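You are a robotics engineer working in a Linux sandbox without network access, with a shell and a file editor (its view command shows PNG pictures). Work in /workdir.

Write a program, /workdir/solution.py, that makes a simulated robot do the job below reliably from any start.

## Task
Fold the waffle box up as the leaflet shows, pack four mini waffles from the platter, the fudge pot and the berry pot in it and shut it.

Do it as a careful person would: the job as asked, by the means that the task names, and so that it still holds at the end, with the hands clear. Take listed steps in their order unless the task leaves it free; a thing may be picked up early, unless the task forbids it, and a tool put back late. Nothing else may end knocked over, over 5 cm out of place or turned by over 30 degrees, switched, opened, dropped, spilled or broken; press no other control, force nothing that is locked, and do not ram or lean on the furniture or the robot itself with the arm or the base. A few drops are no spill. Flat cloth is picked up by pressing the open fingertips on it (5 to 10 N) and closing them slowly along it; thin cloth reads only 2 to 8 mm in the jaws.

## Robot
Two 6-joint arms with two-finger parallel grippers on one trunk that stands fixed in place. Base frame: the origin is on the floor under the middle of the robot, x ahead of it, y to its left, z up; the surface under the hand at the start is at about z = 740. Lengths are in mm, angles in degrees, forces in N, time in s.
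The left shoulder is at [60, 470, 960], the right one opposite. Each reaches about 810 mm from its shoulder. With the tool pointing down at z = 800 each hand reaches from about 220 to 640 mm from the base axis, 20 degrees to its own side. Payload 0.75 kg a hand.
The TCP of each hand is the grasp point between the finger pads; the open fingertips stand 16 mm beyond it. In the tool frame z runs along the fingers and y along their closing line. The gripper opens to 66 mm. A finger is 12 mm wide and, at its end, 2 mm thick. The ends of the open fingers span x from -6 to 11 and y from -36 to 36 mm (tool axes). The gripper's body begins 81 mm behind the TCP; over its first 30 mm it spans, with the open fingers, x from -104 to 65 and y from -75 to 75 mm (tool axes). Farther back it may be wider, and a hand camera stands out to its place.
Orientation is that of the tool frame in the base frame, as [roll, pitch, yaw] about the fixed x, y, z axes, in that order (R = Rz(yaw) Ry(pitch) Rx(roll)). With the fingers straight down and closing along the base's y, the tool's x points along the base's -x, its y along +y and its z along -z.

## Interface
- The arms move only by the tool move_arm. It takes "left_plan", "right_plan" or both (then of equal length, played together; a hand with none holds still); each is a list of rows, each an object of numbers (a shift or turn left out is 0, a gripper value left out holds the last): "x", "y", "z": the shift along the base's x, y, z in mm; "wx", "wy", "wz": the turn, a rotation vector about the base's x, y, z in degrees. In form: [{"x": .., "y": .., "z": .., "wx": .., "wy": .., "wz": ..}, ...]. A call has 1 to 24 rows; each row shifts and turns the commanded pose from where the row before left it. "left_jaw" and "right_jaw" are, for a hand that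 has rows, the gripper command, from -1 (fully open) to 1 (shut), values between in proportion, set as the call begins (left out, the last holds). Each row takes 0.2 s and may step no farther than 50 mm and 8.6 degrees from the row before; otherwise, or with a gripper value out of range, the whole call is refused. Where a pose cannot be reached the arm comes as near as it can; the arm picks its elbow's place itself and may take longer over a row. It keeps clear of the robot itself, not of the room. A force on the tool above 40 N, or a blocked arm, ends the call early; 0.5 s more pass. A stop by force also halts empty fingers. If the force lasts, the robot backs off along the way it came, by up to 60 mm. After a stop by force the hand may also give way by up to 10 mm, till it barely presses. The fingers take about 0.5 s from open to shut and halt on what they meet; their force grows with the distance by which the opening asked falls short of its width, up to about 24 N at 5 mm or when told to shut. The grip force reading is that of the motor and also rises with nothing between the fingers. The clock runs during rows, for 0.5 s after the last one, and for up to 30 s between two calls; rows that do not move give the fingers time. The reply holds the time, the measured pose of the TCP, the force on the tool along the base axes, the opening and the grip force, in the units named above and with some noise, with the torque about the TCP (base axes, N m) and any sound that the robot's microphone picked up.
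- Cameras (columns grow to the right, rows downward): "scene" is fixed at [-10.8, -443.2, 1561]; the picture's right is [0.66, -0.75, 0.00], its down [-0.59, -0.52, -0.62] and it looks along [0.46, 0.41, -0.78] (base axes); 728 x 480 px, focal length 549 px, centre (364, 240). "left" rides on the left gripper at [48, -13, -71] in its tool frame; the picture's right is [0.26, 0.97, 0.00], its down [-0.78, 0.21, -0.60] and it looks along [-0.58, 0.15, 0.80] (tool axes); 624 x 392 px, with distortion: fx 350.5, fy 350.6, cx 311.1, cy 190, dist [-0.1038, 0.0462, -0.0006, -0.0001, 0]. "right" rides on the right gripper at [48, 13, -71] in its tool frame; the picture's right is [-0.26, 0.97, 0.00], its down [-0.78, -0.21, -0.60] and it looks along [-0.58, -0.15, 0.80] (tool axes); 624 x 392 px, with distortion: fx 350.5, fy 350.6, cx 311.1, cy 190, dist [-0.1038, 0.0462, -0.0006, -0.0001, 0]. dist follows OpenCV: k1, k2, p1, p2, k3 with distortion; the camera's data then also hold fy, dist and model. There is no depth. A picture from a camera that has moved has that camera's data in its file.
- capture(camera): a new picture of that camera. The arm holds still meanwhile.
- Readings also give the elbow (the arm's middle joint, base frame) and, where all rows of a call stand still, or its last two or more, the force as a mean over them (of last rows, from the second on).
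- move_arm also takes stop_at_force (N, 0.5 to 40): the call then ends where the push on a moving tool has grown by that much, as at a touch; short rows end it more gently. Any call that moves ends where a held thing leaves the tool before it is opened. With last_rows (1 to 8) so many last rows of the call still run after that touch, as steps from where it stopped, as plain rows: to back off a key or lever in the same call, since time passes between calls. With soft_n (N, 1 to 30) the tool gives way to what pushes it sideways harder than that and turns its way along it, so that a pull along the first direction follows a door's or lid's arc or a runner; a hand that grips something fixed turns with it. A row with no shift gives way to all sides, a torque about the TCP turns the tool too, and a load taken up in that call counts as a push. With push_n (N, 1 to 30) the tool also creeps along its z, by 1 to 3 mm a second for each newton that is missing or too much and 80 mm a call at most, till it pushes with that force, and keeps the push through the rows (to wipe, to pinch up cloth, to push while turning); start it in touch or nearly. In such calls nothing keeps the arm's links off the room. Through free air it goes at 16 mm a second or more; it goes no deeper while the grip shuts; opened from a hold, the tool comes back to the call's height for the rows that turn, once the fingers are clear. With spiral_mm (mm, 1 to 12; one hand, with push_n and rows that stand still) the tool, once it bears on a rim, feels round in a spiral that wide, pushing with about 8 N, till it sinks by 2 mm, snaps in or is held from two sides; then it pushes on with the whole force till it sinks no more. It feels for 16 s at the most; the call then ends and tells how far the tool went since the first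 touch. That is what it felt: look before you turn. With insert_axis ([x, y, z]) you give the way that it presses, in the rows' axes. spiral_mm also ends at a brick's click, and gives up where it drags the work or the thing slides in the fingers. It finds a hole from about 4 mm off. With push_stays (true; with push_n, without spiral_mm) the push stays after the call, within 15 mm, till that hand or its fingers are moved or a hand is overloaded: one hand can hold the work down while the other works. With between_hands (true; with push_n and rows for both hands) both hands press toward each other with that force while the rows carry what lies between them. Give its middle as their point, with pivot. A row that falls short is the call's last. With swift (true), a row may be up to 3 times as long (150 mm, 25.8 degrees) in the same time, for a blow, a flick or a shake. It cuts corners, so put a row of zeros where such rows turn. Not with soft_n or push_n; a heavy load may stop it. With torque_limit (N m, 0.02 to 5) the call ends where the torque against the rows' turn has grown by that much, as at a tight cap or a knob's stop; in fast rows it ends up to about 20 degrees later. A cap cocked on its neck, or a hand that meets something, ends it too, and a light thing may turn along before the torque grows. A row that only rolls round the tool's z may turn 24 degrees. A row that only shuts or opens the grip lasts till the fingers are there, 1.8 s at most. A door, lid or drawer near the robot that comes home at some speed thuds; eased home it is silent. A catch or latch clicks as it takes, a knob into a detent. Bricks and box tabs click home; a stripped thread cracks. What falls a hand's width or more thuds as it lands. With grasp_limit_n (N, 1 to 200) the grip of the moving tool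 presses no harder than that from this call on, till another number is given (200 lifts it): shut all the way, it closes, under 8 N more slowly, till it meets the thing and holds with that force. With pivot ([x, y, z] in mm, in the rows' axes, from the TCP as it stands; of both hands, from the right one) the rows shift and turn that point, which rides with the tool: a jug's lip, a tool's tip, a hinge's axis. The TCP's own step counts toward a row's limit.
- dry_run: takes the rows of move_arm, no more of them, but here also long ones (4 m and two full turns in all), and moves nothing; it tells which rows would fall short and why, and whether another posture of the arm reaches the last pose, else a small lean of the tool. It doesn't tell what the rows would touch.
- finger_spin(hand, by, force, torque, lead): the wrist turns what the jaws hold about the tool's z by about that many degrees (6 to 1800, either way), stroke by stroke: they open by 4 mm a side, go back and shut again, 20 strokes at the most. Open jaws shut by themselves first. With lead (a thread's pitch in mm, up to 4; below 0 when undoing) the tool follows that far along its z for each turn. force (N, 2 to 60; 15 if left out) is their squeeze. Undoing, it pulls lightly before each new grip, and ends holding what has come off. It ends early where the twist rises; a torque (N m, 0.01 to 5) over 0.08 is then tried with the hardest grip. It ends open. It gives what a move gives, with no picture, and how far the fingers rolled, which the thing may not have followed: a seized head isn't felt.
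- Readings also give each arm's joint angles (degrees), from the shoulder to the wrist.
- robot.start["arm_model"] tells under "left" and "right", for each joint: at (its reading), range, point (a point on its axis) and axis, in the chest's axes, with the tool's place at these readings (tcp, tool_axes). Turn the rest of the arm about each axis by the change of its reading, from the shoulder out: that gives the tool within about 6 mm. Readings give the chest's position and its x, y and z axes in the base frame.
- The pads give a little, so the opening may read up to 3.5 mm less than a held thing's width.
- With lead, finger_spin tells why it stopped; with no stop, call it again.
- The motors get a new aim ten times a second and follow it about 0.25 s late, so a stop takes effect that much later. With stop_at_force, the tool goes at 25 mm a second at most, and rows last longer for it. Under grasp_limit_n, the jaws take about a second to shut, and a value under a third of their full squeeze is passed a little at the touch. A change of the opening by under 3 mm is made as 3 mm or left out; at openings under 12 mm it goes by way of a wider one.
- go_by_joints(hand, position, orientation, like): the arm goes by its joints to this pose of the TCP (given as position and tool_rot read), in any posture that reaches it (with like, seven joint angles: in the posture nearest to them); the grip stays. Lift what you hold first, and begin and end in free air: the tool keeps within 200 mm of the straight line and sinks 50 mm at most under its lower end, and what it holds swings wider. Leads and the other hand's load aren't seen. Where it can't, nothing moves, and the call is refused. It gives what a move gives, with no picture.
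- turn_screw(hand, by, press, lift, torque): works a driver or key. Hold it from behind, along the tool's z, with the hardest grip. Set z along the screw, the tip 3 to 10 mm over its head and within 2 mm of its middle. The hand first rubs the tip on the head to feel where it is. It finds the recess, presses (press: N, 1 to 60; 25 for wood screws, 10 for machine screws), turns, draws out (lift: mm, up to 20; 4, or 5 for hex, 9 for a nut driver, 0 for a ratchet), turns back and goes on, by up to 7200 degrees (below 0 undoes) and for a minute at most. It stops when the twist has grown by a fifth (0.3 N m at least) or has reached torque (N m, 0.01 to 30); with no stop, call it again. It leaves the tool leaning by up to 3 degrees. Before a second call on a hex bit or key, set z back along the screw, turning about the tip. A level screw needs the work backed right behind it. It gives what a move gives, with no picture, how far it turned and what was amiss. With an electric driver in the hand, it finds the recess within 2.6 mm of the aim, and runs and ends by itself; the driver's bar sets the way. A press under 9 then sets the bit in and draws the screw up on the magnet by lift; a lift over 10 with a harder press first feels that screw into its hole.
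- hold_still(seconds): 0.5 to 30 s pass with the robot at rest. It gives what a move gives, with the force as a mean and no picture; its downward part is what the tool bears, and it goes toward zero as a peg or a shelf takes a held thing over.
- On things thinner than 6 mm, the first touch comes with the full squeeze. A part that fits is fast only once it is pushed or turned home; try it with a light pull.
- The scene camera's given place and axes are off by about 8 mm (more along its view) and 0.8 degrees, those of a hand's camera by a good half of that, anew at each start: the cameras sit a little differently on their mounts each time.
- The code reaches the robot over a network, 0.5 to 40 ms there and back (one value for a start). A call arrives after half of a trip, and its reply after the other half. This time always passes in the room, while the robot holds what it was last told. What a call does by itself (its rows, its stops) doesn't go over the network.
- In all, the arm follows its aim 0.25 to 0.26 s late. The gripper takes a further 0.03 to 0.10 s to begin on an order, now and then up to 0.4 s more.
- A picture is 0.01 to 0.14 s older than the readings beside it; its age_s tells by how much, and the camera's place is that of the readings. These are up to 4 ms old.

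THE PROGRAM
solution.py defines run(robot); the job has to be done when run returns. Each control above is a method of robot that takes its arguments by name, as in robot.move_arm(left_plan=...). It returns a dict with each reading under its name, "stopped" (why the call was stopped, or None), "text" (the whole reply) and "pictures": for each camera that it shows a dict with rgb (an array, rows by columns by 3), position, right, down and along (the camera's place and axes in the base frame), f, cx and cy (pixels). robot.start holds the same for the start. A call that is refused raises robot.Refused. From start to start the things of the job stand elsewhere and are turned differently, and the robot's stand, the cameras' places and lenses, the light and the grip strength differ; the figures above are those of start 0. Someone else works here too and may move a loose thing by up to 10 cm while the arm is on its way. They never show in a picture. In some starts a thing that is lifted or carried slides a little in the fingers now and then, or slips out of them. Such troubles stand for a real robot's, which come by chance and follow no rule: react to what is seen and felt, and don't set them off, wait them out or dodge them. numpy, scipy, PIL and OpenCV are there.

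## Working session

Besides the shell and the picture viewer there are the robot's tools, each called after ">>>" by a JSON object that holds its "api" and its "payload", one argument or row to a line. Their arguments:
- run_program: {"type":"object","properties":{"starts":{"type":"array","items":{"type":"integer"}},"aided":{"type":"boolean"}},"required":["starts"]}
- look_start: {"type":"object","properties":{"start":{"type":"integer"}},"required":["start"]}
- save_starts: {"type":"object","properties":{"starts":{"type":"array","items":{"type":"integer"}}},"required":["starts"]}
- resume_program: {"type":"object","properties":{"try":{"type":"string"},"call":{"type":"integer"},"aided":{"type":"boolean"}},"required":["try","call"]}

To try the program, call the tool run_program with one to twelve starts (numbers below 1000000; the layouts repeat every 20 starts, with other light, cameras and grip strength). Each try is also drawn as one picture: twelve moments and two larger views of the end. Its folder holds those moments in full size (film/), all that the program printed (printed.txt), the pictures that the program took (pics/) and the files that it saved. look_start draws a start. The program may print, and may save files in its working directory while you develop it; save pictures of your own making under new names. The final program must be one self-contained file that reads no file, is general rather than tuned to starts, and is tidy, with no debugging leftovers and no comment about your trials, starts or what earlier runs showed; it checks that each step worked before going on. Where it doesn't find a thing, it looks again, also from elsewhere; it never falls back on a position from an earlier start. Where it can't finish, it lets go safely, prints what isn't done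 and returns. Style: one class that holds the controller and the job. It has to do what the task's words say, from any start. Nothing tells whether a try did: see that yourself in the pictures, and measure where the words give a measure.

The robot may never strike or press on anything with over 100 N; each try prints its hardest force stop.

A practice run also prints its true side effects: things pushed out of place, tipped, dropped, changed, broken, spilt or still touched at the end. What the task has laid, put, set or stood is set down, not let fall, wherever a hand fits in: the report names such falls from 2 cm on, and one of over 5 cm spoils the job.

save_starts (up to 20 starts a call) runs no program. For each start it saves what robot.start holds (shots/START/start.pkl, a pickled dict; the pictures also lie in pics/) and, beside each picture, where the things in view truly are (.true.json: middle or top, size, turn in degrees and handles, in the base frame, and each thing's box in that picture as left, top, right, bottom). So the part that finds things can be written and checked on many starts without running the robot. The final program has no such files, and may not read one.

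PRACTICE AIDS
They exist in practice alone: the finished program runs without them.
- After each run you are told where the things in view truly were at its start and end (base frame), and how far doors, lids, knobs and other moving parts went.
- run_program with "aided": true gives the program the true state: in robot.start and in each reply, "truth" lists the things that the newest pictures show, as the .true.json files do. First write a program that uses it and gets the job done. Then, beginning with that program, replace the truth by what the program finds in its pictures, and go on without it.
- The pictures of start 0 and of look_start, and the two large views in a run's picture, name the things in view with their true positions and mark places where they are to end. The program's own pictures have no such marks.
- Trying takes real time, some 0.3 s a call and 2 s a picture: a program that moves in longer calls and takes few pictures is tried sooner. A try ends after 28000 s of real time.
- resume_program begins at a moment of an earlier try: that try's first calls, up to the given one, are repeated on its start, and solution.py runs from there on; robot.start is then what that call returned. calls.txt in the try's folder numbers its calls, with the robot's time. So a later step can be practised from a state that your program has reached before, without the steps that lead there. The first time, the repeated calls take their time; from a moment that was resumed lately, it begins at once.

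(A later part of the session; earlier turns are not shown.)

```bash
cd /workdir; ls dev; wc -l dev/*.py; cat dev/lib.py
```

```text
__pycache__
boxmodel.py
cam.py
ctl.py
exp.py
fit.py
lib.py
mont.py
plot.py
reach.py
seq_front.py
t1.py
t10.py
t11.py
t12.py
t13.py
t14.py
t2.py
t3.py
t4.py
t5.py
t6.py
t7.py
t8.py
t9.py
   47 dev/boxmodel.py
   37 dev/cam.py
  126 dev/ctl.py
  202 dev/exp.py
   60 dev/fit.py
  103 dev/lib.py
   16 dev/mont.py
    7 dev/plot.py
   18 dev/reach.py
   24 dev/seq_front.py
   15 dev/t1.py
   22 dev/t10.py
   10 dev/t11.py
    5 dev/t12.py
   15 dev/t13.py
   25 dev/t14.py
   38 dev/t2.py
   40 dev/t3.py
   18 dev/t4.py
   17 dev/t5.py
   14 dev/t6.py
   23 dev/t7.py
   13 dev/t8.py
   17 dev/t9.py
  912 total
import numpy as np, time, pickle
from scipy.spatial.transform import Rotation as Rot
np.set_printoptions(precision=1,suppress=True,linewidth=200)
def R_of(rpy): return Rot.from_euler('xyz', rpy, degrees=True).as_matrix()
def rv(v): return Rot.from_rotvec(v,degrees=True).as_matrix()
def logR(R): return Rot.from_matrix(R).as_rotvec(degrees=True)
Rx=lambda a: rv([a,0,0]); Ry=lambda a: rv([0,a,0]); Rz=lambda a: rv([0,0,a])
D=R_of([180,0,180])
def unit(v): v=np.array(v,float); return v/np.linalg.norm(v)
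def axes(z,y):
    z=unit(z); y=np.array(y,float); y=unit(y-z*(y@z)); return np.c_[np.cross(y,z),y,z]
def point(az,tilt,roll=0):
    """tool leaning: z has horizontal part toward azimuth az; roll 0: closing line level, camera below"""
    return Rz(az)@Ry(-tilt)@D@Rz(roll)
HANDS=('left','right')
SG={'left':-1,'right':1}
LO=np.array([-175,-104,2,-175,-105,-175.]); HI=np.array([175,70,178,175,126,175.])
def fk(h,q):
    g=SG[h]; A=Rz(g*q[0]); e=np.array([60,-470*g,960.])+A@Ry(q[1])@np.array([60,0,300.])
    F=A@Ry(q[1]+q[2]); w=e+F[:,2]*300; R=F@Rz(g*q[3])@Ry(q[4])@Rz(g*q[5])
    return w+R[:,2]*199.7,R
def ik(h,p,R,near=None):
    g=SG[h]; w=np.array(p)-199.7*R[:,2]-np.array([60,-470*g,960.]); r=np.hypot(w[0],w[1]); L=np.linalg.norm(w); U=np.hypot(60,300)
    if L>U+300-0.5: return None
    az=np.degrees(np.arctan2(w[1],w[0])); th=np.degrees(np.arctan2(r,w[2]))
    a=np.degrees(np.arccos((U*U+L*L-9e4)/(2*U*L))); b=np.degrees(np.arccos((9e4+L*L-U*U)/(600*L)))
    q2=th-a-11.31; f=th+b; M=(Rz(az)@Ry(f)).T@R
    sols=[]
    for s_ in (1,-1):
        q=np.array([g*az,q2,f-q2,g*np.degrees(np.arctan2(s_*M[1,2],s_*M[0,2])),s_*np.degrees(np.arccos(np.clip(M[2,2],-1,1))),g*np.degrees(np.arctan2(s_*M[2,1],-s_*M[2,0]))])
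        if near is not None: q[[3,5]]=near[[3,5]]+(q[[3,5]]-near[[3,5]]+180)%360-180
        sols.append(q)
    return sols[0] if near is None else min(sols,key=lambda q:np.abs(q-near).sum())
def margin(q): return -99 if q is None else min((q-LO).min(),(HI-q).min())
class Dev:
    def __init__(s,robot,cmd=None):
        s.robot=robot; s.r=robot.start; s.log=[]
        s.truth={}; s.note(robot.start)
        if 'left_position' not in s.r: s.r=robot.hold_still(seconds=0.5)
        s.cmd=cmd or {h:[s.pos(h),s.rot(h)] for h in HANDS}
    def note(s,r):
        for t in r.get('truth',[]) or []: s.truth[t['name'].replace('waffle box ','')]=t
    def pos(s,h): return np.array(s.r[h+'_position'])
    def rot(s,h): return R_of(s.r[h+'_tool_rot'])
    def q(s,h): return np.delete(np.array(s.r[h+'_joint angles']),2)
    def force(s,h): return np.array(s.r[h+'_contact_force'])
    def cap(s,c):
        r=s.robot.capture(camera=c); s.note(r)
        s.log.append((c,{k:v for k,v in r['pictures'][c].items()},{k:v for k,v in s.r.items() if k not in('pictures','truth')},r.get('truth')))
        return r['pictures'][c]
    def save(s): pickle.dump(s.log,open('log.pkl','wb'))
    def state(s,tag='',cam='scene'):
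        r=s.robot.capture(camera=cam); s.note(r)
        T={t['name'].replace('waffle box ',''):t for t in r['truth']}
        b=T.get('waffle box')
        print('  STATE',tag,b and (b['centre'],b['yaw'],b['tilt']),{''.join(w[0] for w in n.split())+('g' if 'wing' in n else ''):t['now'] for n,t in T.items() if 'now' in t and abs(t['now'])>0.5})
    def box(s):
        b=s.truth['waffle box']; return np.array([*b['centre'][:2],740.]),Rz(b['yaw']),b['yaw']
    def move(s,v=30,w=7,quiet=False,hold=0,**kw):
        paths={h:kw.pop(h) for h in HANDS if h in kw}
        for h in paths:
            if not isinstance(paths[h],list): paths[h]=[paths[h]]
        rows={h:[] for h in paths}; cur={h:list(s.cmd[h]) for h in paths}
        for i in range(max([len(p) for p in paths.values()])):
            st={}
            for h,p in paths.items():
                P,R=p[min(i,len(p)-1)]; P=cur[h][0] if P is None else np.array(P,float); R=cur[h][1] if R is None else R
                st[h]=(P-cur[h][0],logR(R@cur[h][1].T)); cur[h]=[P,R]
            n=int(max([1]+[np.ceil(max(np.linalg.norm(d)/v,np.linalg.norm(o)/w)) for d,o in st.values()]))
            for h,(d,o) in st.items(): rows[h]+=[dict(zip(('x','y','z','wx','wy','wz'),map(float,np.r_[d,o]/n)))]*n
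        for h in rows: rows[h]+=[{}]*hold
        N=len(next(iter(rows.values())))
        for h in rows:
            P,R=s.cmd[h]; q=s.q(h)
            for k,row in enumerate(rows[h]):
                P=P+[row.get(a,0) for a in 'xyz']; R=rv([row.get('w'+a,0) for a in 'xyz'])@R; q=ik(h,P,R,q)
                if margin(q)<1: raise RuntimeError(f'{h} row {k}/{N} unreachable {P} {q}')
        for i in range(0,N,24):
            s.r=s.robot.move_arm(**{h+'_plan':rows[h][i:i+24] for h in rows},**kw)
            if s.r['stopped']: break
        for h in paths:
            s.cmd[h]=cur[h]
            if not quiet: print(f"t{s.r['t']}",h,'cmd',cur[h][0],'err',s.pos(h)-cur[h][0],logR(s.rot(h)@cur[h][1].T),'F',s.force(h),'gap',s.r[h+'_finger_gap'],s.r[h+'_finger_force'],'q',s.q(h).round().astype(int))
        extra=[k for k in s.r if 'sound' in k or 'heard' in k]
        extra+=[k for k in s.r if k not in extra and not any(k.startswith(a) for a in ('left_','right_','chest','left joints','right joints')) and k not in('stopped','text','t','truth','pictures')]
        for k in extra: print('  SOUND',k,s.r[k])
        if s.r['stopped']:
            print('  STOPPED',s.r['stopped'])
            for h in paths: s.cmd[h]=[s.pos(h),s.rot(h)]
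        return s.r
    def by(s,h,d,**kw): return s.move(**{h:(s.cmd[h][0]+np.array(d,float),None)},**kw)
    def jmove(s,**kw):
        tg={h:kw.pop(h) for h in HANDS if h in kw}; Q={}
        for h,(p,R) in tg.items():
            q0=ik(h,*s.cmd[h],s.q(h)); q1=ik(h,p,R)
            if margin(q1)<1: raise RuntimeError(f'{h} unreachable {p} {q1}')
            Q[h]=(q0,q1)
        n=1
        while True:
            P={h:[fk(h,a+(b-a)*k/n) for k in range(n+1)] for h,(a,b) in Q.items()}
            if all(np.linalg.norm(u[0]-v[0])<40 and np.linalg.norm(logR(u[1]@v[1].T))<8 for p in P.values() for u,v in zip(p,p[1:])): break
            n+=1
        return s.move(v=45,w=8.4,**{h:p[1:] for h,p in P.items()},**kw)
```

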